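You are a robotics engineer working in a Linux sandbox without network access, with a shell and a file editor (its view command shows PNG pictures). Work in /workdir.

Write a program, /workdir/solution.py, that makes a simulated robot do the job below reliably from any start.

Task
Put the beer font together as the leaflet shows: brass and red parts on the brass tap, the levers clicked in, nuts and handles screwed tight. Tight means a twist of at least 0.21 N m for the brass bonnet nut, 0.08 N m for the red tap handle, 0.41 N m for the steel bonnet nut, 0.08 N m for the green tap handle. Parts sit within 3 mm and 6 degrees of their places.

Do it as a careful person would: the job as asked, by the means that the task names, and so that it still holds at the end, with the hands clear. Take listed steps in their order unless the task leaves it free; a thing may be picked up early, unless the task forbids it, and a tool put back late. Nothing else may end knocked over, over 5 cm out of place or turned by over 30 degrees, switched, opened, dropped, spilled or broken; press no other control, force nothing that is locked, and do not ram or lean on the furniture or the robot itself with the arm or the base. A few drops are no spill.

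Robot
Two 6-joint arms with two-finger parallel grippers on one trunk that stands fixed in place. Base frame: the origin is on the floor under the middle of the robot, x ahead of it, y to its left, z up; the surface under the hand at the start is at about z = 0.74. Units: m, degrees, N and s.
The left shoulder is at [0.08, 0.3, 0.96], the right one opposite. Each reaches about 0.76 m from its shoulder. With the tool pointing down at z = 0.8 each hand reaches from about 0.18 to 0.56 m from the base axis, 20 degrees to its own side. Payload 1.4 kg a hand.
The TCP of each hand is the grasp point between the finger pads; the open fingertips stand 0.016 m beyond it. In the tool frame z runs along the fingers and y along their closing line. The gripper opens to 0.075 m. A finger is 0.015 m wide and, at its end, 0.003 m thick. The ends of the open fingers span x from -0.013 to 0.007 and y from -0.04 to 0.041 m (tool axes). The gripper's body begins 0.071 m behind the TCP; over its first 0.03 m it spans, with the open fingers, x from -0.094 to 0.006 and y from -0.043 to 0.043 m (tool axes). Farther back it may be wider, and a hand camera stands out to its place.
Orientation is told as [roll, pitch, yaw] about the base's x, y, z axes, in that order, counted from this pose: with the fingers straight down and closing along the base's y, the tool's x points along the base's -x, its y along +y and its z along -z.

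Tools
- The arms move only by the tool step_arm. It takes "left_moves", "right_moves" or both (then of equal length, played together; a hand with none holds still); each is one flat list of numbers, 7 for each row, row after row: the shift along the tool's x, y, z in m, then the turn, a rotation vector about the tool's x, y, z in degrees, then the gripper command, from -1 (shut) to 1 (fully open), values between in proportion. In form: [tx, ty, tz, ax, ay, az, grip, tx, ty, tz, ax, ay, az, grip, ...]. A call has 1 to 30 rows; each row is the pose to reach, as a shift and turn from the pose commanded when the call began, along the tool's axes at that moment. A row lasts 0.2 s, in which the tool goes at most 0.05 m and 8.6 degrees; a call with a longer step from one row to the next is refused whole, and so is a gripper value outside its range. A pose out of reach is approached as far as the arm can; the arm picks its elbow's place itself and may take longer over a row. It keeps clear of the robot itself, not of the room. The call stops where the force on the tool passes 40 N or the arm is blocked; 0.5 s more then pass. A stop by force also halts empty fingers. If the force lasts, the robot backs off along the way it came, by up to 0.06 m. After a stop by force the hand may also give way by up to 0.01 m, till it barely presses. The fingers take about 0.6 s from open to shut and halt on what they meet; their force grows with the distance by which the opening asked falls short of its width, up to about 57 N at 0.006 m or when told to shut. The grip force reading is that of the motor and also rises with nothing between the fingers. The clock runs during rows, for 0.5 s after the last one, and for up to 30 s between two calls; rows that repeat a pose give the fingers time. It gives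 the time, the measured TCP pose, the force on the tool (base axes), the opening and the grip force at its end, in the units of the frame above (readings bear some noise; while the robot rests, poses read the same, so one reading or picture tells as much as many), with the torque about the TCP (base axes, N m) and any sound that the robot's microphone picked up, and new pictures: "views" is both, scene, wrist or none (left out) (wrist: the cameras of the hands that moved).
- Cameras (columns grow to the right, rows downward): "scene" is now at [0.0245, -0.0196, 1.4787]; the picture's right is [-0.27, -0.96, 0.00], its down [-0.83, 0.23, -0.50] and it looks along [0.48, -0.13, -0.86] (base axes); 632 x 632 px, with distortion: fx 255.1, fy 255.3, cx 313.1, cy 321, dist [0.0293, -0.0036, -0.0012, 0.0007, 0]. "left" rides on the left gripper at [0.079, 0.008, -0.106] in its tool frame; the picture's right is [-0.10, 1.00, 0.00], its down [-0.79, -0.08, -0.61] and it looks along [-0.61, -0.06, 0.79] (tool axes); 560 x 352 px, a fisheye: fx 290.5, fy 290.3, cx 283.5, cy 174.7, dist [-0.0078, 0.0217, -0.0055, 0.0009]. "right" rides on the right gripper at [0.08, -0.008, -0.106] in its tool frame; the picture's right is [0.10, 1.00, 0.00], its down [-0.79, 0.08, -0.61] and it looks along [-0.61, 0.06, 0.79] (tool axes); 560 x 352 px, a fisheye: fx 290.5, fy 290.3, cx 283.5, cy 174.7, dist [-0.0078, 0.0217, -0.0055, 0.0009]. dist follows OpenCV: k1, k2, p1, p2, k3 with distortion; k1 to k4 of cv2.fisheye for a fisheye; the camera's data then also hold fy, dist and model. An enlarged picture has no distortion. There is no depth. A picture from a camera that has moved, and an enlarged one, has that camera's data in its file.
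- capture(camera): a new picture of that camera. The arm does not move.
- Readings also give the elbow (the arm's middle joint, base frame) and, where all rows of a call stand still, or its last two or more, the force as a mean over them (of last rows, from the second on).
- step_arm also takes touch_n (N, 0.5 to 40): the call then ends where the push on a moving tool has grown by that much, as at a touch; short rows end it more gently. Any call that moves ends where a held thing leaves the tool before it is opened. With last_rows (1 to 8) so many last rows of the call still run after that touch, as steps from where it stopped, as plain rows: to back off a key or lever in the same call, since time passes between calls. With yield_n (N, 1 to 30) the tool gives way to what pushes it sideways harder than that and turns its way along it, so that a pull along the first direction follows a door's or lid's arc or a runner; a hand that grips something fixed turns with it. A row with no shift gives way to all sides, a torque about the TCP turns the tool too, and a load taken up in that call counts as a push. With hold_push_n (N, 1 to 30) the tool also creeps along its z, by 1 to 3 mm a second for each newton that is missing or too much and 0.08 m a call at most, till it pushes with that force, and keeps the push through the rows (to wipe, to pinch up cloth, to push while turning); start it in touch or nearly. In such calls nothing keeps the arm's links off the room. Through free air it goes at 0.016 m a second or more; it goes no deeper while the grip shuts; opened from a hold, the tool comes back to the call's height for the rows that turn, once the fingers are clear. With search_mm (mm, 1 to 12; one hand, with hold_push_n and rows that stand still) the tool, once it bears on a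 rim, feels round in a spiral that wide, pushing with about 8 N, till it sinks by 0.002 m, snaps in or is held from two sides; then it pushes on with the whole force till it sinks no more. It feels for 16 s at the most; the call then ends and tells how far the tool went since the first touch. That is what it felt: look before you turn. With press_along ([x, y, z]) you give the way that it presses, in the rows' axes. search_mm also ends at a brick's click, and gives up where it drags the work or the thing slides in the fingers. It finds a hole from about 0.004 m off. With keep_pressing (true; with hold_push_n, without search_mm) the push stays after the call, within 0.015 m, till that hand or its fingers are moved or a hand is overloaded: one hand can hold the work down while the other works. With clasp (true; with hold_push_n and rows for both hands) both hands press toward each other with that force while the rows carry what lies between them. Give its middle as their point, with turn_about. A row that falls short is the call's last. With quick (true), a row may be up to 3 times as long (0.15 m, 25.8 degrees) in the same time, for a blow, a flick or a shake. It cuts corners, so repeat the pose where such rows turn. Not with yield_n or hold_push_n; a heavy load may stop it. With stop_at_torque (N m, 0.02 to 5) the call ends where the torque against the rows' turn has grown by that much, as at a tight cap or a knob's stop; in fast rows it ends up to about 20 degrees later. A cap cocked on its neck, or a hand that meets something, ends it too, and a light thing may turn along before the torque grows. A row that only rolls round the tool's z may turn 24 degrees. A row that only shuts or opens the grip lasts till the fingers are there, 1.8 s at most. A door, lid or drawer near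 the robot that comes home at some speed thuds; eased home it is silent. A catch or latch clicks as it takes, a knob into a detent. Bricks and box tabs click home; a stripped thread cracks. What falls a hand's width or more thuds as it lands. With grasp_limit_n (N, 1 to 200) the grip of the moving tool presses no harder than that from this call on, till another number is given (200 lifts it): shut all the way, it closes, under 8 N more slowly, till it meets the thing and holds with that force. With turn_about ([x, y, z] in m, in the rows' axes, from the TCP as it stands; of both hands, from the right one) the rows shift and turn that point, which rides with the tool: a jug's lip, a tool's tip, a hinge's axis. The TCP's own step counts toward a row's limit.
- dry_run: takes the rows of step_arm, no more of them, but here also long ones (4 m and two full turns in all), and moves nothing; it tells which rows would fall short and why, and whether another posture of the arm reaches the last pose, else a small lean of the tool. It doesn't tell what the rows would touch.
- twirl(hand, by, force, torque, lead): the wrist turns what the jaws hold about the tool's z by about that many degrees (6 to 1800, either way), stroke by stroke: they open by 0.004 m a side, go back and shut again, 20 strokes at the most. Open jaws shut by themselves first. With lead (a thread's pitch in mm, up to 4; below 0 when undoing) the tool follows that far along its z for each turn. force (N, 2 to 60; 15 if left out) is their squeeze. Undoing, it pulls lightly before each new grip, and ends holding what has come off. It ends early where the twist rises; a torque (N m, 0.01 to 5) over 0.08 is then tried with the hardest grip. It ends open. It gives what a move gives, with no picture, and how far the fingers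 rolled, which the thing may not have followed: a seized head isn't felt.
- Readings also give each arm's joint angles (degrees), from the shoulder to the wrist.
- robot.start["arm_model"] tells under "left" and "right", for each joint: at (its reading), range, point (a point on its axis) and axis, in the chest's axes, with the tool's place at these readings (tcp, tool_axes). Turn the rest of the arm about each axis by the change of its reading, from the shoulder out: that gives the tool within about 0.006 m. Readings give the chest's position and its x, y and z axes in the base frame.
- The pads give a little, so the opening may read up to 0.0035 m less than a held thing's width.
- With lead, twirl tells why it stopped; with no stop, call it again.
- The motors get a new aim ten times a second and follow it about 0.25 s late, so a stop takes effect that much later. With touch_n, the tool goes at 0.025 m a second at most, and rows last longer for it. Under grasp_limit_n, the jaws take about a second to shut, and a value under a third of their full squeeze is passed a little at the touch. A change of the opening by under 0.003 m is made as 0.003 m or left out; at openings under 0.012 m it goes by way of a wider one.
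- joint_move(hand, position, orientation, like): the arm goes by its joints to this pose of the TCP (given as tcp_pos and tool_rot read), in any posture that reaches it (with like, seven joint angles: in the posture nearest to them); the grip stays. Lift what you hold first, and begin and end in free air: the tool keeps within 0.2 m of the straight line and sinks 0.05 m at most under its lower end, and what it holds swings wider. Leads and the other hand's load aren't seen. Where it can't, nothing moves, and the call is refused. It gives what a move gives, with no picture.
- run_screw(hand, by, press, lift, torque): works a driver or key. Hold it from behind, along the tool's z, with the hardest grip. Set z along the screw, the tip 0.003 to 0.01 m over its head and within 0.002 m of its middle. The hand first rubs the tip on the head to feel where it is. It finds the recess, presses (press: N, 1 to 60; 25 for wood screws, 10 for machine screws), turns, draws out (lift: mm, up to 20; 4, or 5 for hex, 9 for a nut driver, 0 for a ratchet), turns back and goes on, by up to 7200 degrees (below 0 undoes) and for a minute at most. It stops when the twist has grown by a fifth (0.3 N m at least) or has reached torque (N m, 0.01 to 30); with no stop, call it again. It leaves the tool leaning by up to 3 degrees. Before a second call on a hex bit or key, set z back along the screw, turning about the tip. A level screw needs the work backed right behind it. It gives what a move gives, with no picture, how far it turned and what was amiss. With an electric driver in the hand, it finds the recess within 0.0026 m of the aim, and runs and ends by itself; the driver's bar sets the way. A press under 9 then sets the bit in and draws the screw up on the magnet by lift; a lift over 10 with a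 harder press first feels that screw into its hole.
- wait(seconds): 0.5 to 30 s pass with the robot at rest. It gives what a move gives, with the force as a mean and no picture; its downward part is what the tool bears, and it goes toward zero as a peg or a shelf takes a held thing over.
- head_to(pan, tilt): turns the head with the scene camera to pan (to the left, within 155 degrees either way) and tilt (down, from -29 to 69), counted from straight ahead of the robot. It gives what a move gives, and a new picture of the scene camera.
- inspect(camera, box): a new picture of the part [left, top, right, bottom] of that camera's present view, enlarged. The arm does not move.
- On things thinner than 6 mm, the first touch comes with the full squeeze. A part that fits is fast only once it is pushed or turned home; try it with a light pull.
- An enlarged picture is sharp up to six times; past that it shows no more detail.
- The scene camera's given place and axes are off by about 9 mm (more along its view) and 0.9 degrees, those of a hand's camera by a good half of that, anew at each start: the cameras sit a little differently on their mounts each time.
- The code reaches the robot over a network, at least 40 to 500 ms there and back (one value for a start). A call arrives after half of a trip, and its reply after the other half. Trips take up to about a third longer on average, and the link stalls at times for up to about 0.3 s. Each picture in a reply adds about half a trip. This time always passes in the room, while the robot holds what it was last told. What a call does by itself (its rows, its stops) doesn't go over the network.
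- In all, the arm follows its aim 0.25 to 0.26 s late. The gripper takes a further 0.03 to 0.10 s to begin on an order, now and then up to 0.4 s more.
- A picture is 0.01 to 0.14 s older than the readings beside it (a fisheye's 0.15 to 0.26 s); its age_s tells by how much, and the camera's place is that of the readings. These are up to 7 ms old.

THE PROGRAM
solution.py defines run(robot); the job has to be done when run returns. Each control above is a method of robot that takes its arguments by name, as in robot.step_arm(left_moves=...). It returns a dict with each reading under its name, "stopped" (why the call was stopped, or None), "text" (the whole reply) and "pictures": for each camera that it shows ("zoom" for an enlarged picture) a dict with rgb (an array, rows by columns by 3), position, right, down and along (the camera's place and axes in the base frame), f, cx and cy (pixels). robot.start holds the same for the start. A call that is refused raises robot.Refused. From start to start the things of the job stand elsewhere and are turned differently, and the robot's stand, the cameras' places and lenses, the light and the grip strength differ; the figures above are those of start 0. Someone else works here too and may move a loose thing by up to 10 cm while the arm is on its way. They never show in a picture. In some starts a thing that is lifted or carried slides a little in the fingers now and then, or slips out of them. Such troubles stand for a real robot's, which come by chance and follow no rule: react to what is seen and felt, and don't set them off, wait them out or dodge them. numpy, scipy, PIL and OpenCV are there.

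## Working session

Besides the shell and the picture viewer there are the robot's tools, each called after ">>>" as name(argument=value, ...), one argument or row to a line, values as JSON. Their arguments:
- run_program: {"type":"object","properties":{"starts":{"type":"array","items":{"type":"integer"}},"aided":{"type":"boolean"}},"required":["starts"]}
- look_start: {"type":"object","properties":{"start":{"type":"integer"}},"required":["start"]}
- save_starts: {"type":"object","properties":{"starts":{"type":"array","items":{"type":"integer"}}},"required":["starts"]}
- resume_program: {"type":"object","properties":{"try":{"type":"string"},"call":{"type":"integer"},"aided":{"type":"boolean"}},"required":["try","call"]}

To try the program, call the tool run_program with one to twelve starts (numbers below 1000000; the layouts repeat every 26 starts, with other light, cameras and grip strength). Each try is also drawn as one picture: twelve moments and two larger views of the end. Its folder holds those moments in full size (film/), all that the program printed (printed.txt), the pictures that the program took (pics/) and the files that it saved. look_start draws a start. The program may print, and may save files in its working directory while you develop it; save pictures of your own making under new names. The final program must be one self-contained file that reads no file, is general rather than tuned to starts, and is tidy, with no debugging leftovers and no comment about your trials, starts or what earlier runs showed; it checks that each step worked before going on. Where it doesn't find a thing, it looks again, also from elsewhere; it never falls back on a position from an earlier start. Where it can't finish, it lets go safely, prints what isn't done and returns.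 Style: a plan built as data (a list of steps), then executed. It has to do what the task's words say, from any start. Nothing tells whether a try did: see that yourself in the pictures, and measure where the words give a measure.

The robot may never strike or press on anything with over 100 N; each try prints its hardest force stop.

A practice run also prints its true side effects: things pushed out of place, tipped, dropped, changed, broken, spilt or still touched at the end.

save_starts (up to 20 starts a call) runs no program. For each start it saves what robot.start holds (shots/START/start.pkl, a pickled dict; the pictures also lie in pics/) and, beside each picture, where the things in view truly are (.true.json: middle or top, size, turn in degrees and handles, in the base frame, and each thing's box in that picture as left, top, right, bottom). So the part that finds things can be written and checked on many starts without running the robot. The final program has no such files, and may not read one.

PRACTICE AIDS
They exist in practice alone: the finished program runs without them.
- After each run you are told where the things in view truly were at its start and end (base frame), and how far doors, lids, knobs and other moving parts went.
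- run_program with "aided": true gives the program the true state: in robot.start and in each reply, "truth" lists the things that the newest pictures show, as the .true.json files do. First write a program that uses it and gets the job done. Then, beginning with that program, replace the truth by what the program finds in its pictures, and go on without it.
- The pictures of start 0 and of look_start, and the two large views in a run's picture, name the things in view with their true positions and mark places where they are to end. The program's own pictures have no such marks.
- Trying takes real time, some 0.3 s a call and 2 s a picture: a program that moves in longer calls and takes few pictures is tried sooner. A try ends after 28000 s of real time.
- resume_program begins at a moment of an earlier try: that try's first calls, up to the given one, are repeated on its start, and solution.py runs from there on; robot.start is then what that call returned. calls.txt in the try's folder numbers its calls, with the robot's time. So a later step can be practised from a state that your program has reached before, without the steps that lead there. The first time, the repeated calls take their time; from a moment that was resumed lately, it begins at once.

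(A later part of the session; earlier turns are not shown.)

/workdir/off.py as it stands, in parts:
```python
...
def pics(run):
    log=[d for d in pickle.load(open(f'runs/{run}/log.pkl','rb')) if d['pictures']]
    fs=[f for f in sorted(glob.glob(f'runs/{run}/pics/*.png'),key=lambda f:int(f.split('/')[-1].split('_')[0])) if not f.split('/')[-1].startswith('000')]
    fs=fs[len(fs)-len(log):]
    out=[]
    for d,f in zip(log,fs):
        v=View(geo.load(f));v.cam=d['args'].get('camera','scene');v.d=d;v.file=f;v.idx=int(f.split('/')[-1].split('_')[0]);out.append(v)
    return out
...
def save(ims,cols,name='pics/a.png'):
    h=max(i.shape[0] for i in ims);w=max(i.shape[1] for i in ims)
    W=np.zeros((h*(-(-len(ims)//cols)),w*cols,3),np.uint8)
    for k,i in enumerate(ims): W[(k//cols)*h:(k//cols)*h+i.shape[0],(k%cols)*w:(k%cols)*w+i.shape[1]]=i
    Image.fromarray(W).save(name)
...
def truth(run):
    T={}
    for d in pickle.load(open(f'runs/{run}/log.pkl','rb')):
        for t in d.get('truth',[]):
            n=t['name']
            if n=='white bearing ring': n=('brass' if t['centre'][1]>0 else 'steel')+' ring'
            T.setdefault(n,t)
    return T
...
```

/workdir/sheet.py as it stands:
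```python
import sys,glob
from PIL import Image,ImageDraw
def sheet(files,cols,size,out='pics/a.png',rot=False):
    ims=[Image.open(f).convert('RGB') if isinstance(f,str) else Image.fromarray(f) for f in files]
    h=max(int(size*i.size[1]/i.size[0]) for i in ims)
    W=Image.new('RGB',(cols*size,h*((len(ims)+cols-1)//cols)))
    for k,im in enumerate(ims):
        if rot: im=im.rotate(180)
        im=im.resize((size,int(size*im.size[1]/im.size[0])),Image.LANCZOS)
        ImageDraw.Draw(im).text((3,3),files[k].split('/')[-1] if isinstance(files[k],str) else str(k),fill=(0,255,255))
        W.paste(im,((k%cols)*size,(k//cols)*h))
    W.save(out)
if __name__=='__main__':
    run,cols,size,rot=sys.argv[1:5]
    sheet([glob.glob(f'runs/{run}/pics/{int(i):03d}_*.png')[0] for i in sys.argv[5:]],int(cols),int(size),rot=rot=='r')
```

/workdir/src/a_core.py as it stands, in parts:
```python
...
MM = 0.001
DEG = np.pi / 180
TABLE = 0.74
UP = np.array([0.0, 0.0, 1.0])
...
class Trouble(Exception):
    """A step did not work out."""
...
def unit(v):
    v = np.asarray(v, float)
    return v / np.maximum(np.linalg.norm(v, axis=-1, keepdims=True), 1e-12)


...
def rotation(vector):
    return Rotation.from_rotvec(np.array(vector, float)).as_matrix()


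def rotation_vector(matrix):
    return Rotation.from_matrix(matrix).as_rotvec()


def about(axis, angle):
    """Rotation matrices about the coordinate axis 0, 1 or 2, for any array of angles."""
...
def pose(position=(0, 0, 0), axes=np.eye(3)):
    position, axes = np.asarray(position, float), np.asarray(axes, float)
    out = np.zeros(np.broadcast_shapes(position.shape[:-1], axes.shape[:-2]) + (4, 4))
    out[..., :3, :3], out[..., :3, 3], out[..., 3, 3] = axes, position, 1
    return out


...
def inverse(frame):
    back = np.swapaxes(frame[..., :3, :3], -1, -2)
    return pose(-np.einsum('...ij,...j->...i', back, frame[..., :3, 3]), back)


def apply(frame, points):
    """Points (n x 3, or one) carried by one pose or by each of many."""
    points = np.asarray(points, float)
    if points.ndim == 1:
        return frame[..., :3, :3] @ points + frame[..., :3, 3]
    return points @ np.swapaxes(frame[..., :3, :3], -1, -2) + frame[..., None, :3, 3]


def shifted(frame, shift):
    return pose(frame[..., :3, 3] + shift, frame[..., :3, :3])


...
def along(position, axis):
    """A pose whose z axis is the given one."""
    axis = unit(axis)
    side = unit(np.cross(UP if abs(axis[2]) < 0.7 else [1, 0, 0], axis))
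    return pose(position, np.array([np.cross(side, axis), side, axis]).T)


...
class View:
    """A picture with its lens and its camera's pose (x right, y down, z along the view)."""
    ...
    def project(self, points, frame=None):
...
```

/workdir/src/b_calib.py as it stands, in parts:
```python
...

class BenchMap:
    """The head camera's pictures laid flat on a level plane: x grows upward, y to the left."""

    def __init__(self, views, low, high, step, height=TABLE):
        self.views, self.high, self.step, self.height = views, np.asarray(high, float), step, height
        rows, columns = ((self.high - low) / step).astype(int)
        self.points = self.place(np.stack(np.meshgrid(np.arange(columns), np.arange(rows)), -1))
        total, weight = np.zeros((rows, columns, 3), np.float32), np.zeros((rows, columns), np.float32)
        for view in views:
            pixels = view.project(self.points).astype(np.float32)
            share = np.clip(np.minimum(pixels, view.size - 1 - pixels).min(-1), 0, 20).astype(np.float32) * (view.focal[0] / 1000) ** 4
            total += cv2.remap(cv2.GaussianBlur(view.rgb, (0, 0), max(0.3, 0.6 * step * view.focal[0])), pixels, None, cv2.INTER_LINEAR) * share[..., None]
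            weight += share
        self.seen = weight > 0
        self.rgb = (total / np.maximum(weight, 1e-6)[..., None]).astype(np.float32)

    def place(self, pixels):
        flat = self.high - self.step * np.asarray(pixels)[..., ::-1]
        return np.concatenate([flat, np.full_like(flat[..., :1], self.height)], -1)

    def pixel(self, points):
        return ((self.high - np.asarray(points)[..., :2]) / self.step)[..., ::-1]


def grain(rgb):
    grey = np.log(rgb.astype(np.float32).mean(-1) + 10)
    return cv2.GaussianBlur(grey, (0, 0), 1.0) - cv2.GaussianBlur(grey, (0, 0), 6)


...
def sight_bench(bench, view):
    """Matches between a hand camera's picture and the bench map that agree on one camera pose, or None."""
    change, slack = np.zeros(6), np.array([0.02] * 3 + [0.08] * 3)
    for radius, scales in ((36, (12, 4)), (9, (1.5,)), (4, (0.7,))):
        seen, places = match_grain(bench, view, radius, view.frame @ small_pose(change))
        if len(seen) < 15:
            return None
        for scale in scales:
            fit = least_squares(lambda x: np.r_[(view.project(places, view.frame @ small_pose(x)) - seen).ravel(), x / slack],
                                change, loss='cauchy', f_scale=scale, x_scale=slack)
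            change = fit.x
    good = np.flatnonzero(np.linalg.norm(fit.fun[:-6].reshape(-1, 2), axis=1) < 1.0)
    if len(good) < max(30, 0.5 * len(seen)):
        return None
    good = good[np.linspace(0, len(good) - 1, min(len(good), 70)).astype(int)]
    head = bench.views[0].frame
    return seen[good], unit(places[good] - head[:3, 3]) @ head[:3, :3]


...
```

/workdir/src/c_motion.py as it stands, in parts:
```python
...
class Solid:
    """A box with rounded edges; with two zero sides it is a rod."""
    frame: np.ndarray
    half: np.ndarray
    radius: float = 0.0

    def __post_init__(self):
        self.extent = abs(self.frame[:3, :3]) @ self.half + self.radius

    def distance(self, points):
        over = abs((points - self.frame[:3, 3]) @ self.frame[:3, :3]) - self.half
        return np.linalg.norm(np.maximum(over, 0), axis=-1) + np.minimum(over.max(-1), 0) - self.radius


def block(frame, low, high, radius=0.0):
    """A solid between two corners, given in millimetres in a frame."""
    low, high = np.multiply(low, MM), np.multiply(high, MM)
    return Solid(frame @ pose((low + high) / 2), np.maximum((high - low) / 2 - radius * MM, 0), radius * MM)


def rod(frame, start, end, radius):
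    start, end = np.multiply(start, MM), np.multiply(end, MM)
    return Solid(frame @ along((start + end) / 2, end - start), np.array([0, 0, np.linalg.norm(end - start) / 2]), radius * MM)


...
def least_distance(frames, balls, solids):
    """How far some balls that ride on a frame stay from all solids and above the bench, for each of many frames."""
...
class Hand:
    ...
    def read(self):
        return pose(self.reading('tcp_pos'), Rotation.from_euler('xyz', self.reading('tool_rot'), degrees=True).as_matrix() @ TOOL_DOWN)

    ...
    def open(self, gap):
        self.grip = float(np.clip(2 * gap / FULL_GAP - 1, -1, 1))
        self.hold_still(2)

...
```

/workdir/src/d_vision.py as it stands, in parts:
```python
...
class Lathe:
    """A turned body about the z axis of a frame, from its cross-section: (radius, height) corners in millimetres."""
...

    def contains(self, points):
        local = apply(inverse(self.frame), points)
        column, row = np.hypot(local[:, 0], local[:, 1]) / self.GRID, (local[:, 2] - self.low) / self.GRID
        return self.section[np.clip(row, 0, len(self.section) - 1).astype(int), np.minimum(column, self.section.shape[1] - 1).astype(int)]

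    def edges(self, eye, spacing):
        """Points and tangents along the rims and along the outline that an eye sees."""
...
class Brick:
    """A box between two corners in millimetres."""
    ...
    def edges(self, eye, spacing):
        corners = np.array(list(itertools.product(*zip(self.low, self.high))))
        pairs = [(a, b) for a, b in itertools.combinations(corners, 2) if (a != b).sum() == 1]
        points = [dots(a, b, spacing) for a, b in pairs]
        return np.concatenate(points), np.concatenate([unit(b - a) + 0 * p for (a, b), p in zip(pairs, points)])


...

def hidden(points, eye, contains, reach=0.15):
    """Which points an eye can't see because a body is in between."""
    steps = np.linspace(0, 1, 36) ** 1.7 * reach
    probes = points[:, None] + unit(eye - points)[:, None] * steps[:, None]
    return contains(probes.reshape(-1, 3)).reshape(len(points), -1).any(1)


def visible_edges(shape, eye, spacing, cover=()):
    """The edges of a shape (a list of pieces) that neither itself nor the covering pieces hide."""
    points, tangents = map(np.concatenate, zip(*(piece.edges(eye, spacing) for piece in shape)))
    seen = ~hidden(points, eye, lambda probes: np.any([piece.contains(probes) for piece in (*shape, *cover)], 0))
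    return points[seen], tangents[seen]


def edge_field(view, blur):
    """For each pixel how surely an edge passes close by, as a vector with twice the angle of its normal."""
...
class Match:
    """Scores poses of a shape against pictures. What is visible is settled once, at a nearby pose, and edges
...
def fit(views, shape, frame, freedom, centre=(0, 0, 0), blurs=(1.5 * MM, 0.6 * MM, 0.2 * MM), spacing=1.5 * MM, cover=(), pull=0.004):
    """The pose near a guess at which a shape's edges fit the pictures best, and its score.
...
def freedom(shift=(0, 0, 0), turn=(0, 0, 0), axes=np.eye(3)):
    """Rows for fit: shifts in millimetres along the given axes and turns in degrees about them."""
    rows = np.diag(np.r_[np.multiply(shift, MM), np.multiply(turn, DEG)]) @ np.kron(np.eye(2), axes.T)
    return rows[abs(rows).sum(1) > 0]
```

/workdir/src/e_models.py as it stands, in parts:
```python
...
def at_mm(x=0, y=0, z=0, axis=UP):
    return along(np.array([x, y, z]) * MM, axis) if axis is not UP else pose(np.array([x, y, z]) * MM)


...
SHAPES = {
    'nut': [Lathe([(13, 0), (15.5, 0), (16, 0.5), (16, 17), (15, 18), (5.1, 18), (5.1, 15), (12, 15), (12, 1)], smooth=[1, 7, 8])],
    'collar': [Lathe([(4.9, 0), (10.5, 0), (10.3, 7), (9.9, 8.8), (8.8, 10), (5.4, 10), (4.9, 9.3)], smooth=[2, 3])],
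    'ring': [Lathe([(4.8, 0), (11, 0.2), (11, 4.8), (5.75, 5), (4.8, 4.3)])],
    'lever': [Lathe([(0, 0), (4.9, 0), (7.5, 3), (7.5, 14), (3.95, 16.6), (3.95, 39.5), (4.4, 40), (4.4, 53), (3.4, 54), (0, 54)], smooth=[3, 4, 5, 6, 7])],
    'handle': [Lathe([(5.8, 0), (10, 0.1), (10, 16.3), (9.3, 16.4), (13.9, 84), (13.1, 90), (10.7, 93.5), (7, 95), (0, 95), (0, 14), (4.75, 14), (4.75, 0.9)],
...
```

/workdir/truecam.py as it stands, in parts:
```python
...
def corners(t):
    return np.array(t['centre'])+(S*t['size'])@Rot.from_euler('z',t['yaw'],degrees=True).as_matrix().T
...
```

View /workdir/pics/a.png

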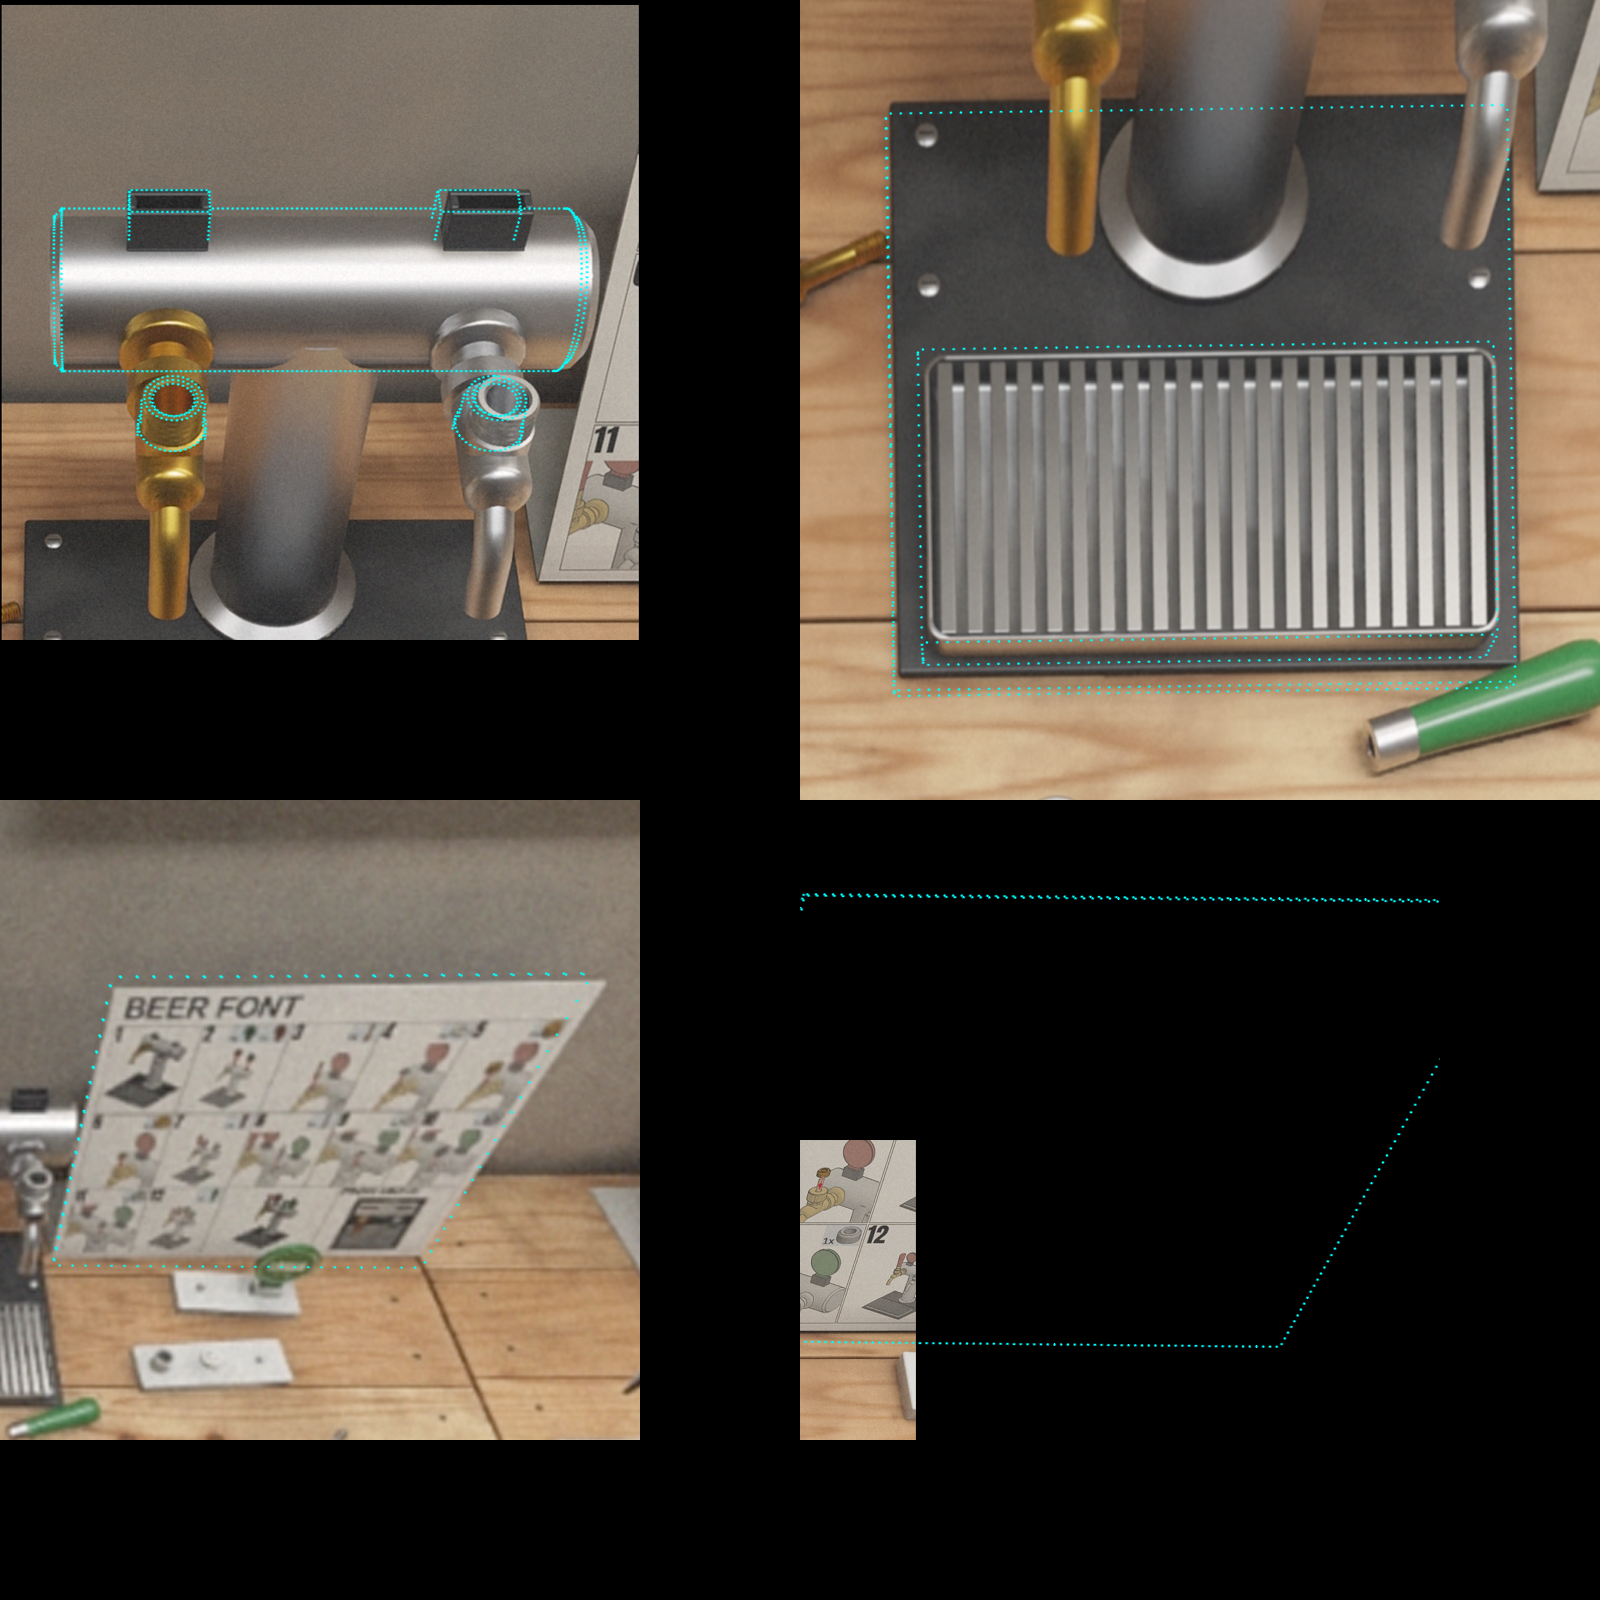

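```bash
cd /workdir && python3 - <<'E'
import re
s=open('src/b_calib.py').read()
a=s.index('class BenchMap');b=s.index('def grain')
s=s[:a]+'''class BenchMap(View):
    """The head camera's pictures laid flat on the bench, as if taken straight down: x grows upward, y to the left."""
    LOW, HIGH = np.array([0.2, -0.62]), np.array([0.78, 0.58])

    def __init__(self, views, step):
        self.head, self.step = views[0].frame, step
        rows, columns = ((self.HIGH - self.LOW) / step).astype(int)
        self.points = self.place(np.stack(np.meshgrid(np.arange(columns), np.arange(rows)), -1))
        total, weight = np.zeros((rows, columns, 3), np.float32), np.zeros((rows, columns, 1), np.float32)
        for view in views:
            pixels = cv2.resize(view.project(cv2.resize(self.points, None, fx=0.25, fy=0.25)).astype(np.float32), (columns, rows))
            share = np.clip(np.minimum(pixels, view.size - 1 - pixels).min(-1, keepdims=True), 0, 20) * (view.focal[0] / 1000) ** 4
            total += cv2.remap(cv2.GaussianBlur(view.rgb, (0, 0), 0.5 * step * view.focal[0]), pixels, None, cv2.INTER_LINEAR) * share
            weight += share
        eye = self.head[:3, 3]
        cy, cx = (self.HIGH - eye[:2]) / step
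        super().__init__(dict(rgb=total / np.maximum(weight, 1e-9), position=eye, right=(0, -1, 0), down=(-1, 0, 0), along=(0, 0, -1),
                              f=(eye[2] - TABLE) / step, cx=cx, cy=cy))

    def place(self, pixels):
        flat = self.HIGH - self.step * np.asarray(pixels)[..., ::-1]
        return np.concatenate([flat, np.full_like(flat[..., :1], TABLE)], -1)


'''+s[b:]
s=s.replace('''    head = bench.views[0].frame
    return seen[good], unit(places[good] - head[:3, 3]) @ head[:3, :3]''','''    return seen[good], unit(places[good] - bench.position) @ bench.head[:3, :3]''')
open('src/b_calib.py','w').write(s)

s=open('src/d_vision.py').read()
s+='''

def tint(rgb, colour):
    """How surely each pixel has a colour, from 0 to 1."""
    red, green, blue = np.moveaxis(np.log(rgb.astype(np.float32) + 8), -1, 0)
    warm, yellow = red - green, green - blue
    grey = (0.3 - np.hypot(warm, yellow)) / 0.15
    return np.clip({'red': lambda: (warm - 0.9 * yellow - 0.45) / 0.25,
                    'green': lambda: (-warm - 0.12) / 0.2,
                    'brass': lambda: (yellow - 1.1 * abs(warm) - 0.3) / 0.2,
                    'steel': lambda: grey,
                    'white': lambda: np.minimum(grey, (green - 4.3) / 0.3),
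                    'black': lambda: np.minimum(grey + 1, (4.6 - green) / 0.3)}[colour](), 0, 1)


def outline(view, points):
    """The convex outline of some points in a picture."""
    return cv2.convexHull(np.round(np.clip(view.project(points), -1e4, 1e4)).astype(np.int32))


def search(bench, shape, stances, colours, blur, masked, count=8, cell=0.2):
    """The poses on the whole bench map at which a shape's edges and colour fit best, in any of some stances."""
    stride = max(1, round(blur / bench.step))
    coarse = View(dict(rgb=bench.rgb[::stride, ::stride], position=bench.position, right=(0, -1, 0), down=(-1, 0, 0), along=(0, 0, -1),
                       f=bench.focal[0] / stride, cx=bench.centre[0] / stride, cy=bench.centre[1] / stride))
    paint = cv2.blur(np.max([tint(bench.rgb, colour) for colour in colours], 0), (stride, stride))
    layers = (np.dstack([edge_field(bench, blur / bench.step), paint]) * ~masked[..., None])[::stride, ::stride].astype(np.float32)
    best, choice = np.full(layers.shape[:2], -1.0), np.zeros(layers.shape[:2], int)
    side = int(cell / bench.step / stride)
    for row, column in itertools.product(range(0, len(layers), side), range(0, layers.shape[1], side)):
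        middle, window = np.array([column, row]) + side // 2, np.s_[row:row + side, column:column + side]
        for k, stance in enumerate(stances):
            frame = shifted(stance, bench.place(middle * stride) * [1, 1, 0])
            points, tangents = visible_edges(shape, apply(inverse(frame), bench.position), 1.5 * blur)
            pixels = coarse.project(apply(frame, points))
            way = unit(coarse.project(apply(frame, points + MM * tangents)) - pixels)
            low = np.floor(pixels.min(0)).astype(int) - 3
            cells = np.round(pixels - low).astype(np.int32)
            template = np.zeros((*(cells.max(0)[::-1] + 4), 3), np.float32)
            template[cells[:, 1], cells[:, 0], :2] = np.c_[way[:, 1] ** 2 - way[:, 0] ** 2, -2 * way[:, 0] * way[:, 1]]
            template /= np.linalg.norm(template, axis=-1).sum()
            inner = cv2.fillConvexPoly(np.zeros(template.shape[:2], np.uint8), cv2.convexHull(cells), 1)
            rim = cv2.dilate(inner, np.ones((7, 7), np.uint8)) - inner
            template[..., 2] = 0.4 * (inner / inner.sum() - rim / rim.sum())
            origin = low - side // 2
            patch = cv2.warpAffine(layers, np.c_[np.eye(2), -origin], (side + template.shape[1] - 1, side + template.shape[0] - 1))
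            scores = cv2.matchTemplate(patch, template, cv2.TM_CCORR)[:len(best[window]), :best[window].shape[1]]
            choice[window][scores > best[window]] = k
            best[window] = np.maximum(best[window], scores)
    peaks = np.argwhere(best == ndimage.maximum_filter(best, 9))
    peaks = peaks[np.argsort(-best[tuple(peaks.T)])[:count]]
    return [(shifted(stances[choice[row, column]], bench.place(np.array([column, row]) * stride) * [1, 1, 0]), best[row, column]) for row, column in peaks]
'''
open('src/d_vision.py','w').write(s)

s=open('src/e_models.py').read()
s+='''

def post(x, y, radius, low, high):
    return Lathe([(0, low), (radius, low), (radius, high), (0, high)], at_mm(x, y))


TAPS = {'brass': 62, 'steel': -62}
PLATE = [Brick((-104, -125, 0), (126, 125, 5)), Brick((-96, -112, 5), (13, 112, 23))]
LEAFLET = [Brick((0, -210, 0), (3, 210, 306))]
RING_HOLDER = [Brick((-25, -78, 0), (25, 78, 15)), Lathe([(0, 15), (10, 15), (10, 34), (8, 34), (8, 16), (0, 16)], at_mm(0, 59)), post(0, 5, 11, 25, 30), post(0, -50, 4, 15, 25)]
BADGE_HOLDER = [Brick((-25, -65, 0), (25, 65, 15)), Brick((-6, -46, 15), (6, -14, 30)), post(0, 41, 4, 15, 30)]
'''
open('src/e_models.py','w').write(s)
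E
cat > t13.py <<'E'
from off import *
import sys
def tiles(k): return pics(f'010_start{k}') if k>6 else pics(f'007_start{k}') if k else pics('008_start0')
def yaws(angles,tilt=0,z=0,mid=0): 
    A=about(2,np.radians(angles))@about(1,tilt*DEG);return pose(np.array([0,0,TABLE+z*MM])-A@[0,0,mid*MM],A)
if __name__=='__main__':
  for k in map(int,sys.argv[1:]):
    V=tiles(k);t=time.time();m=BenchMap(V[:9],0.0008);T=truth(f'010_start{k}');mask=np.zeros(m.rgb.shape[:2],bool);print('start',k,'map %.1fs'%(time.time()-t))
    for name,shape,st,col,blur,mid in(('plate',PLATE,yaws([-3,0,3]),['black'],4*MM,0),('leaflet',LEAFLET,yaws([-6,-3,0,3,6],15),['white'],4*MM,0),('parts holder',RING_HOLDER,yaws(range(-48,49,6)),['white'],3*MM,0),('badge holder',BADGE_HOLDER,yaws(range(-48,49,6)),['white'],3*MM,0),
        ('nut',SHAPES['nut'],yaws([0]),['brass','steel'],1.5*MM,0),('collar',SHAPES['collar'],yaws([0]),['brass','steel'],1*MM,0),('lever',SHAPES['lever'],yaws(range(0,360,10),94,6,27),['brass','steel'],1.5*MM,27),('handle',SHAPES['handle'],yaws(range(0,360,10),87,12,47),['red','green'],2.5*MM,47)):
        t=time.time();r=search(m,shape,st,col,blur,mask,7);tr=[np.array(x['centre']) for n,x in T.items() if name in n]
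        print('  %-12s %.1fs'%(name,time.time()-t),' '.join('%.2f%s'%(s,'*' if any(np.linalg.norm(apply(P,[0,0,mid*MM])[:2]-c[:2])<0.03 for c in tr) else '') for P,s in r),r[0][0][:2,3].round(3) if not tr else '')
E
python3 t13.py 7 13 31
```

```text
start 7 map 0.8s
  plate        0.5s 0.86 0.58 0.57 0.54 0.54 0.53 0.53 [ 0.56 -0.08]
  leaflet      0.7s 0.53 0.47 0.47 0.47 0.47 0.42 0.40 [ 0.34 -0.31]
  parts holder 1.8s 1.01 0.99* 0.71 0.70* 0.69 0.63 0.58 
  badge holder 1.5s 0.99* 0.93 0.82 0.80 0.72 0.65 0.62 
  nut          0.2s 0.92* 0.90* 0.44 0.43 0.42 0.42 0.42 
  collar       0.4s 0.81* 0.57* 0.49 0.44 0.43 0.42 0.41 
  lever        2.9s 0.88* 0.77* 0.77 0.75 0.71 0.70 0.66 
  handle       2.6s 1.04* 0.84* 0.78 0.78 0.77 0.75 0.74 
start 13 map 0.7s
  plate        0.4s 0.98 0.57 0.55 0.54 0.53 0.53 0.51 [ 0.46 -0.1 ]
  leaflet      0.7s 0.52 0.51 0.50 0.49 0.49 0.49 0.48 [0.38 0.18]
  parts holder 1.8s 1.08 1.03* 0.71 0.70 0.65 0.58 0.57 
  badge holder 1.5s 1.02 0.87* 0.85 0.85 0.80 0.75 0.70 
  nut          0.2s 0.99* 0.96* 0.60 0.52 0.49 0.47 0.43 
  collar       0.5s 0.77* 0.65* 0.51 0.44 0.44 0.42 0.41 
  lever        3.1s 0.75* 0.69 0.68 0.67 0.63 0.62 0.60 
  handle       2.6s 0.95* 0.77 0.75 0.74 0.74 0.74 0.73 
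start 31 map 0.7s
  plate        0.4s 0.84 0.62 0.57 0.57 0.56 0.55 0.50 [ 0.58 -0.14]
  leaflet      0.6s 0.54 0.46 0.44 0.41 0.40 0.39 0.39 [ 0.35 -0.26]
  parts holder 1.8s 1.06 1.01* 0.70 0.66 0.63 0.62 0.60 
  badge holder 1.4s 1.02 0.98* 0.84 0.83 0.79 0.76 0.67 
  nut          0.2s 0.98* 0.98* 0.62 0.59* 0.51 0.50 0.49 
  collar       0.4s 0.87* 0.66* 0.50 0.45 0.45 0.45 0.43 
  lever        2.9s 0.84* 0.76 0.70 0.68 0.68 0.67 0.67 
  handle       2.6s 0.89* 0.86* 0.82 0.75 0.73 0.73 0.73 
```

```bash
cd /workdir && python3 - <<'E'
s=open('src/c_motion.py').read()
s=s.replace('''    """A box with rounded edges; with two zero sides it is a rod."""
    frame: np.ndarray
    half: np.ndarray
    radius: float = 0.0
''','''    """A box, or a drum about its z axis, swollen by a radius; with two zero sides it is a rod."""
    frame: np.ndarray
    half: np.ndarray
    radius: float = 0.0
    drum: bool = False
''').replace('''        over = abs((points - self.frame[:3, 3]) @ self.frame[:3, :3]) - self.half
''','''        local = abs((points - self.frame[:3, 3]) @ self.frame[:3, :3])
        if self.drum:
            local[..., 0], local[..., 1] = np.hypot(local[..., 0], local[..., 1]), 0
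        over = local - self.half
''')
open('src/c_motion.py','w').write(s)
s=open('src/d_vision.py').read()
s=s.replace('''    def contains(self, points):
        local = apply(inverse(self.frame), points)
''','''    def solid(self, frame):
        (_, low), (radius, high) = self.corners.min(0), self.corners.max(0)
        return Solid(frame @ self.frame @ pose(UP * (low + high) / 2), np.array([radius, radius, (high - low) / 2]), drum=True)

    def contains(self, points):
        local = apply(inverse(self.frame), points)
''').replace('''    def contains(self, points):
        return ((points > self.low''','''    def solid(self, frame):
        return block(frame, self.low / MM, self.high / MM)

    def contains(self, points):
        return ((points > self.low''').replace('''def hidden(points''','''def skin(shape, spacing=5 * MM):
    """Points all round a shape."""
    return np.concatenate([piece.edges(eye, spacing)[0] for piece in shape for eye in ([9, 0, 0], [0, 9, 0])])


def hidden(points''')
s=s.replace('''    coarse = View(dict(rgb=bench.rgb[::stride, ::stride], position=bench.position, right=(0, -1, 0), down=(-1, 0, 0), along=(0, 0, -1),
                       f=bench.focal[0] / stride, cx=bench.centre[0] / stride, cy=bench.centre[1] / stride))
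''','').replace('''            pixels = coarse.project(apply(frame, points))
            way = unit(coarse.project(apply(frame, points + MM * tangents)) - pixels)''','''            pixels = bench.project(apply(frame, points)) / stride
            way = unit(bench.project(apply(frame, points + MM * tangents)) / stride - pixels)''')
s=s.replace('''    return [(shifted(stances[choice[row, column]], bench.place(np.array([column, row]) * stride) * [1, 1, 0]), best[row, column]) for row, column in peaks]
''','''    return shifted(stances[choice[tuple(peaks.T)]], bench.place(peaks[:, ::-1] * stride) * [1, 1, 0])


def painted(view, points, colour):
    """The share of a colour within the outline of some points."""
    hull = outline(view, points)
    left, top, width, height = cv2.boundingRect(np.clip(hull, 0, view.size - 1).astype(np.int32))
    inner = cv2.fillConvexPoly(np.zeros((height, width), np.uint8), hull - [left, top], 1)
    return float((tint(view.rgb[top:top + height, left:left + width], colour) * inner).sum() / max(inner.sum(), 1))
''')
open('src/d_vision.py','w').write(s)
E
cat > src/e_models.py <<'E'


# ---------------------------------------------------------------------------------------------- the things of the job

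def at_mm(x=0, y=0, z=0, axis=None):
    return pose(np.array([x, y, z]) * MM) if axis is None else along(np.array([x, y, z]) * MM, axis)


def drum(start, end, radius):
    length = np.linalg.norm(np.subtract(end, start))
    return Lathe([(0, 0), (radius, 0), (radius, length), (0, length)], at_mm(*start, np.subtract(end, start)))


def raised(shape, height):
    """A turned shape, moved along its axis by some millimetres."""
    return [Lathe(piece.corners / MM + [0, height], smooth=piece.smooth) for piece in shape]


SHAPES = {
    'badge': [Lathe([(0, -3), (26.5, -3), (31, -3), (31, 3), (0, 3)], at_mm(z=52, axis=(1, 0, 0))), Brick((-2, -12, 0), (2, 12, 24))],
    'lever': [Lathe([(0, 0), (4.9, 0), (7.5, 3), (7.5, 14), (3.95, 16.6), (3.95, 39.5), (4.4, 40), (4.4, 53), (3.4, 54), (0, 54)], smooth=[3, 4, 5, 6, 7])],
    'ring': [Lathe([(4.8, 0), (11, 0.2), (11, 4.8), (5.75, 5), (4.8, 4.3)])],
    'nut': [Lathe([(13, 0), (15.5, 0), (16, 0.5), (16, 17), (15, 18), (5.1, 18), (5.1, 15), (12, 15), (12, 1)], smooth=[1, 7, 8])],
    'collar': [Lathe([(4.9, 0), (10.5, 0), (10.3, 7), (9.9, 8.8), (8.8, 10), (5.4, 10), (4.9, 9.3)], smooth=[2, 3])],
    'handle': [Lathe([(5.8, 0), (10, 0.1), (10, 16.3), (9.3, 16.4), (13.9, 84), (13.1, 90), (10.7, 93.5), (7, 95), (0, 95), (0, 14), (4.75, 14), (4.75, 0.9)],
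                     smooth=[3, 4, 5, 6, 7, 10])],
}

# The font's frame lies on the bench, midway below the necks of the two taps.
NECKS = {'brass': at_mm(0, 62, 236), 'steel': at_mm(0, -62, 236)}
SOCKET_FROM_NECK = at_mm(85, 0, 16)
NECK = [Lathe([(7.85, -22), (12.8, -22), (12.8, -14.8), (11.8, -14.8), (11.8, -1), (10.85, 0), (8.9, 0), (7.85, -1)], smooth=[0, 1, 3, 4])]
SOCKET = [Brick((-6, -15.5, -17), (6, 15.5, 0))]
TAP = [drum((-26, 0, -31), (56, 0, -31), 14), drum((-20, 0, -37), (-35, 0, -53), 8), drum((-35, 0, -50), (-42, 0, -80), 8)]
PLATE = [Brick((-104, -125, 0), (126, 125, 5)), Brick((-96, -112, 5), (13, 112, 23))]
TOWER = [drum((86, 0, 5), (86, 0, 12), 41), drum((86, 0, 5), (86, 0, 205), 28), drum((86, -108, 205), (86, 108, 205), 32)]
LEAFLET = [Brick((0, -210, 0), (3, 210, 306))]
LEAFLET_LEAN = 15 * DEG
HOLDERS = {
    'ring': [Brick((-25, -78, 0), (25, 78, 15)), drum((0, 59, 15), (0, 59, 34), 10), drum((0, -50, 15), (0, -50, 25), 4), drum((0, 5, 15), (0, 5, 25), 7)],
    'badge': [Brick((-25, -65, 0), (25, 65, 15)), Brick((-6, -46, 15), (6, -14, 30)), drum((0, 41, 15), (0, 41, 30), 4)],
}
ON_HOLDER = {'ring': at_mm(0, 5, 25), 'badge': at_mm(0, -30, 16)}
E
cat > src/f_scene.py <<'E'


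# ---------------------------------------------------------------------------------------------- the scene

def stances(kind, step=10):
    """The ways in which a part rests on the bench, with its middle over the base frame's origin."""
    tilt = {'lever': 94, 'handle': 87, 'badge': 90}.get(kind, 0) * DEG
    axes = about(2, np.radians(np.arange(0, 360, step) if tilt else [0])) @ about(1, -tilt if kind == 'badge' else tilt)
    frames = pose(-axes @ MIDDLES[kind], axes)
    return shifted(frames, UP * (TABLE - apply(frames[0], SKINS[kind])[:, 2].min()))


def standing(yaws, lean=0):
    return pose(UP * TABLE, about(2, np.radians(yaws)) @ about(1, lean))


SKINS = {kind: skin(shape) for kind, shape in SHAPES.items()}
MIDDLES = {kind: UP * points[:, 2].max() / 2 for kind, points in SKINS.items()}


@dataclass(eq=False)
class Part:
    kind: str
    tap: str
    frame: np.ndarray = None
    fitted: bool = False

    @property
    def colour(self):
        if self.kind in ('badge', 'handle'):
            return {'brass': 'red', 'steel': 'green'}[self.tap]
        return 'white' if self.kind == 'ring' else self.tap

    @property
    def shape(self):
        return SHAPES[self.kind]

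    @property
    def middle(self):
        return apply(self.frame, MIDDLES[self.kind])

    def __str__(self):
        return f"{self.tap} tap's ring" if self.kind == 'ring' else f'{self.colour} {self.kind}'


def rested(kind, frame, eye, supports):
    """A pose that looks the same from the eye but rests on the bench or on the supports, or None."""
    marks = np.array([0 * UP, 2 * MIDDLES[kind]])
    places = apply(frame, marks)
    rays = unit(eye - places)
    lifts = np.arange(-16, 45) * MM
    if abs(frame[2, 2]) > 0.9:
        frames, cost = shifted(frame, lifts[:, None] * rays[0]), 0
    else:
        low, high = (places[k] + lift.reshape(-1, 1) * rays[k] for k, lift in enumerate(np.meshgrid(lifts[::2], lifts[::2])))
        axis = unit(high - low)
        axes = rotation(np.cross(frame[:3, 2], axis)) @ frame[:3, :3]
        frames = pose((low + high) / 2 - axis * MIDDLES[kind][2], axes)
        cost = 0.3 * abs(np.linalg.norm(high - low, axis=-1) - marks[1, 2])
    points = np.c_[SKINS[kind], np.zeros(len(SKINS[kind]))]
    free = least_distance(frames, points, supports + [block(pose(UP * TABLE), (0, -900, -50), (900, 900, 0))]) > -1.2 * MM
    if not free.any():
        return None
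    return frames[np.argmin(np.where(free, apply(frames, MIDDLES[kind])[:, 2] + cost, np.inf))]


class Scene:
    """Where the font, the leaflet, the holders and the parts are, as the head camera shows them."""

    def __init__(self):
        self.parts = {(kind, tap): Part(kind, tap) for kind in SHAPES for tap in NECKS}
        self.font = self.leaflet = self.bench = None
        self.holders = []

    def neck(self, tap):
        return self.font @ NECKS[tap]

    def fixtures(self):
        """The shapes and poses of all that stands tall."""
        found = [(TOWER, self.font), (LEAFLET, self.leaflet)]
        for neck in map(self.neck, NECKS):
            found += [(TAP + NECK, neck), (SOCKET, neck @ SOCKET_FROM_NECK)]
        return found

    def supports(self):
        """The shapes and poses of the low things that a part may lie on."""
        return [(PLATE, self.font)] + [(HOLDERS[kind], frame) for kind, frame in self.holders]

    def solids(self, without=()):
        """All that an arm has to keep clear of, with the robot's trunk and what lies beyond the mapped bench."""
        things = self.fixtures() + self.supports()
        things += [(part.shape, part.frame) for part in self.parts.values() if part.frame is not None and part not in without]
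        return [piece.solid(frame) for shape, frame in things for piece in shape] + [
            block(pose(), (-200, -440, 700), (160, 440, 875)), block(self.font, (190, -900, 0), (400, 900, 900)),
            block(self.font, (-400, 600, 0), (200, 900, 100)), block(self.font, (-400, -900, 0), (200, -590, 170))]

    def find_font(self, head):
        """Find the font by its base plate and then by its necks and sockets, and the leaflet behind it."""
        nothing = np.zeros(self.bench.rgb.shape[:2], bool)
        guess = search(self.bench, PLATE, standing([-6, -3, 0, 3, 6]), ['black'], 4 * MM, nothing)[0]
        plate, score = fit([self.bench], PLATE, guess, freedom((3, 3, 0), (0, 0, 2)), blurs=(3 * MM, 1 * MM), spacing=4 * MM)
        if score < 0.3:
            raise Trouble('the font is not in sight')
        view = head.look(apply(plate, [0.04, 0, 0.236]), 0.13)
        top = [Lathe(NECK[0].corners / MM, neck, NECK[0].smooth) for neck in NECKS.values()]
        self.font, score2 = fit([view], top, plate, freedom((5, 5, 2), (0, 0, 0.3)), blurs=(3 * MM, 1.2 * MM, 0.5 * MM), cover=TOWER)
        self.debug = (score, score2, (self.font - plate)[:3, 3] * 1000)
        places = np.array(list(itertools.product(np.arange(0.03, 0.16, 0.008), np.arange(-0.5, 0.5, 0.008), [0])))
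        guesses = shifted(standing([-6, -3, 0, 3, 6], LEAFLET_LEAN)[:, None], plate[:3, 3] * [1, 1, 0] + places).reshape(-1, 4, 4)
        head.lens.frame = head.frame
        scores = Match([head.lens], LEAFLET, guesses[len(guesses) // 2], 20 * MM).score(guesses, 6 * MM)
        self.leaflet, _ = fit([head.lens], LEAFLET, guesses[scores.argmax()], freedom((5, 5, 0), (0, 2, 2)), blurs=(5 * MM, 2 * MM), spacing=12 * MM)

    def mask(self, things):
        masked = np.zeros(self.bench.rgb.shape[:2], np.uint8)
        for shape, frame in things:
            for piece in shape:
                cv2.fillConvexPoly(masked, outline(self.bench, apply(frame, skin([piece]))), 1)
        return cv2.dilate(masked, np.ones((5, 5), np.uint8)) > 0

    def find_holders(self):
        self.holders = []
        for kind, shape in HOLDERS.items():
            masked = self.mask(self.fixtures() + self.supports())
            guesses = search(self.bench, shape, standing(range(-60, 61, 6)), ['white'], 3 * MM, masked, 4)
            fits = [fit([self.bench], shape, guess, freedom((2, 2, 0), (0, 0, 3)), blurs=(2 * MM, 0.8 * MM), spacing=3 * MM) for guess in guesses]
            for frame, score in distinct(fits, 0.05)[:2]:
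                if score > 0.3:
                    self.holders.append((kind, frame))

    def candidates(self, kind, colours):
        """Likely poses of parts of one kind that lie loose, with their scores, the best first."""
        bench, shape, middle = self.bench, SHAPES[kind], MIDDLES[kind]
        others = [(part.shape, part.frame) for part in self.parts.values() if part.frame is not None]
        masked = self.mask(self.fixtures() + others + [(shape[1:], frame) for shape, frame in self.supports()[1:]])
        supports = [piece.solid(frame) for shape, frame in self.supports() for piece in shape]
        blur = max(1 * MM, middle[2] / 19)
        found = []
        for guess in search(bench, shape, stances(kind), colours, blur, masked, 14 if kind == 'lever' else 6):
            lying = guess[2, 2] < 0.5
            level = along(guess[:3, 3], guess[:3, 2] * [1, 1, 0])[:3, :3] if lying else np.eye(3)
            ways = freedom((0, 2, 4), (6, 10, 0), level) if lying else freedom((2, 2, 0))
            frame, score = fit([bench], shape, guess, ways, middle, (blur, 0.6 * MM))
            frame = rested(kind, frame, bench.position, supports)
            if frame is not None:
                paint = max(painted(bench, apply(frame, SKINS[kind]), colour) for colour in colours)
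                found.append((frame, score + 0.3 * paint, score, paint))
        return distinct(found, 0.015, middle)


def distinct(found, apart, point=np.zeros(3)):
    """Scored poses, the best first, without those that lie close to a better one."""
    kept = []
    for item in sorted(found, key=lambda item: -item[1]):
        if all(np.linalg.norm(apply(item[0], point) - apply(other[0], point)) > apart for other in kept):
            kept.append(item)
    return kept
E
sed -i 's/^LEV,RING.*$//; s/^def put.*$//; s/^N0=pose.*$/N0=pose([0.485,-0.143,0.98])/; s/^RING=.*$//; s/^NUT=.*$//' dev.py
cat > t13.py <<'E'
from off import *
import sys
def tiles(k): return pics(f'010_start{k}')
class FakeHead:
    def __init__(s,V): s.V=V;s.lens=V[0];s.frame=V[0].frame
    def look(s,p,h): return s.V[9]
def overlay(sc,extra=()):
    m=sc.bench;im=(255*(m.rgb/255)**0.8).astype(np.uint8)
    for sh,f in sc.fixtures()+sc.supports()+[(p.shape,p.frame) for p in sc.parts.values() if p.frame is not None]+list(extra):
        p,_=visible_edges(sh,apply(inverse(f),m.position),3*MM)
        for u in m.project(apply(f,p)): cv2.circle(im,tuple(int(x) for x in np.round(np.clip(u,-9,9999)*16)),12,(0,255,255),-1,cv2.LINE_AA,4)
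    return im
if __name__=='__main__':
  ims=[]
  for k in map(int,sys.argv[1:]):
    V=tiles(k);t=time.time();sc=Scene();sc.bench=BenchMap(V[1:9],0.0008);T=truth(f'010_start{k}');sc.find_font(FakeHead(V));t1=time.time();sc.find_holders()
    print('start',k,'%.1fs %.1fs'%(t1-t,time.time()-t1),sc.debug,'leaflet',(inverse(sc.font)@sc.leaflet)[:2,3]*1000,rotation_vector(sc.leaflet[:3,:3])/DEG,len(sc.holders));ex=[]
    for kind,col in (('handle',['red']),('handle',['green']),('nut',['brass','steel']),('collar',['brass','steel']),('lever',['brass','steel'])):
        t=time.time();r=sc.candidates(kind,col);tr=[x for n,x in T.items() if kind in n and (len(col)>1 or col[0] in n)];o=[]
        for P,s,e,p in r[:5]:
            c=apply(P,MIDDLES[kind]);x=[x for x in tr if np.linalg.norm(c[:2]-x['centre'][:2])<0.03]
            o.append('%.2f(%.2f)'%(s,p)+('*b%.2f z%+d t%+d'%(painted(sc.bench,apply(P,SKINS[kind]),'brass'),(c[2]-x[0]['centre'][2])*1000,np.arccos(P[2,2].clip(-1,1))/DEG-x[0]['tilt']) if x else ''))
        print('  %-7s %.1fs'%(kind,time.time()-t),'  '.join(o))
        for (P,*_),tap in zip(r,['brass','steel'] if len(col)>1 else ['brass'] if col==['red'] else ['steel']): sc.parts[kind,tap].frame=P
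    ims.append(overlay(sc))
  save(ims,1)
E
python3 t13.py 7 31
```

```text
start 7 1.8s 3.6s (0.4415014919346643, 0.3771924347865641, array([ 4.87, -1.91, -3.67])) leaflet [  87.12 -335.  ] [-0.51 11.55  3.16] 4
  handle  2.4s 0.88(0.75)*b0.00 z+0 t+0  0.54(0.00)  0.50(0.00)  0.48(0.00)  0.47(0.00)
  handle  2.5s 0.63(0.64)*b0.03 z-3 t-3  0.54(0.00)  0.52(0.53)  0.50(0.00)  0.47(0.00)
  nut     0.6s 0.78(0.65)*b0.65 z+0 t+0  0.71(0.59)*b0.00 z+0 t+0  0.44(0.94)  0.36(0.82)
  collar  0.5s 0.73(0.37)*b0.00 z+0 t+0  0.55(0.00)*b0.00 z+0 t+0  0.45(0.95)  0.40(0.86)  0.32(0.37)
  lever   3.2s 0.79(1.00)  0.74(1.00)  0.72(0.78)  0.70(0.66)  0.69(0.73)
start 31 1.8s 4.0s (0.46756345699216095, 0.4464871398250984, array([ 0.91, -0.51,  0.09])) leaflet [  96.01 -343.5 ] [ 0.3  13.4  -1.93] 4
  handle  2.8s 0.93(0.74)*b0.04 z-1 t+1  0.50(0.00)  0.48(0.00)  0.48(0.00)  0.46(0.00)
  handle  2.7s 0.71(0.87)  0.66(0.87)  0.65(0.70)*b0.01 z-1 t-1  0.50(0.00)  0.48(0.00)
  nut     0.5s 0.82(0.65)*b0.65 z+0 t+0  0.78(0.72)*b0.00 z+0 t+0
  collar  0.5s 0.76(0.46)*b0.00 z+0 t+0  0.61(0.03)*b0.03 z+0 t+0  0.45(1.00)  0.43(0.73)  0.34(0.49)
  lever   3.4s 0.77(1.00)  0.74(0.80)  0.72(0.85)  0.72(0.75)  0.71(0.80)
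```

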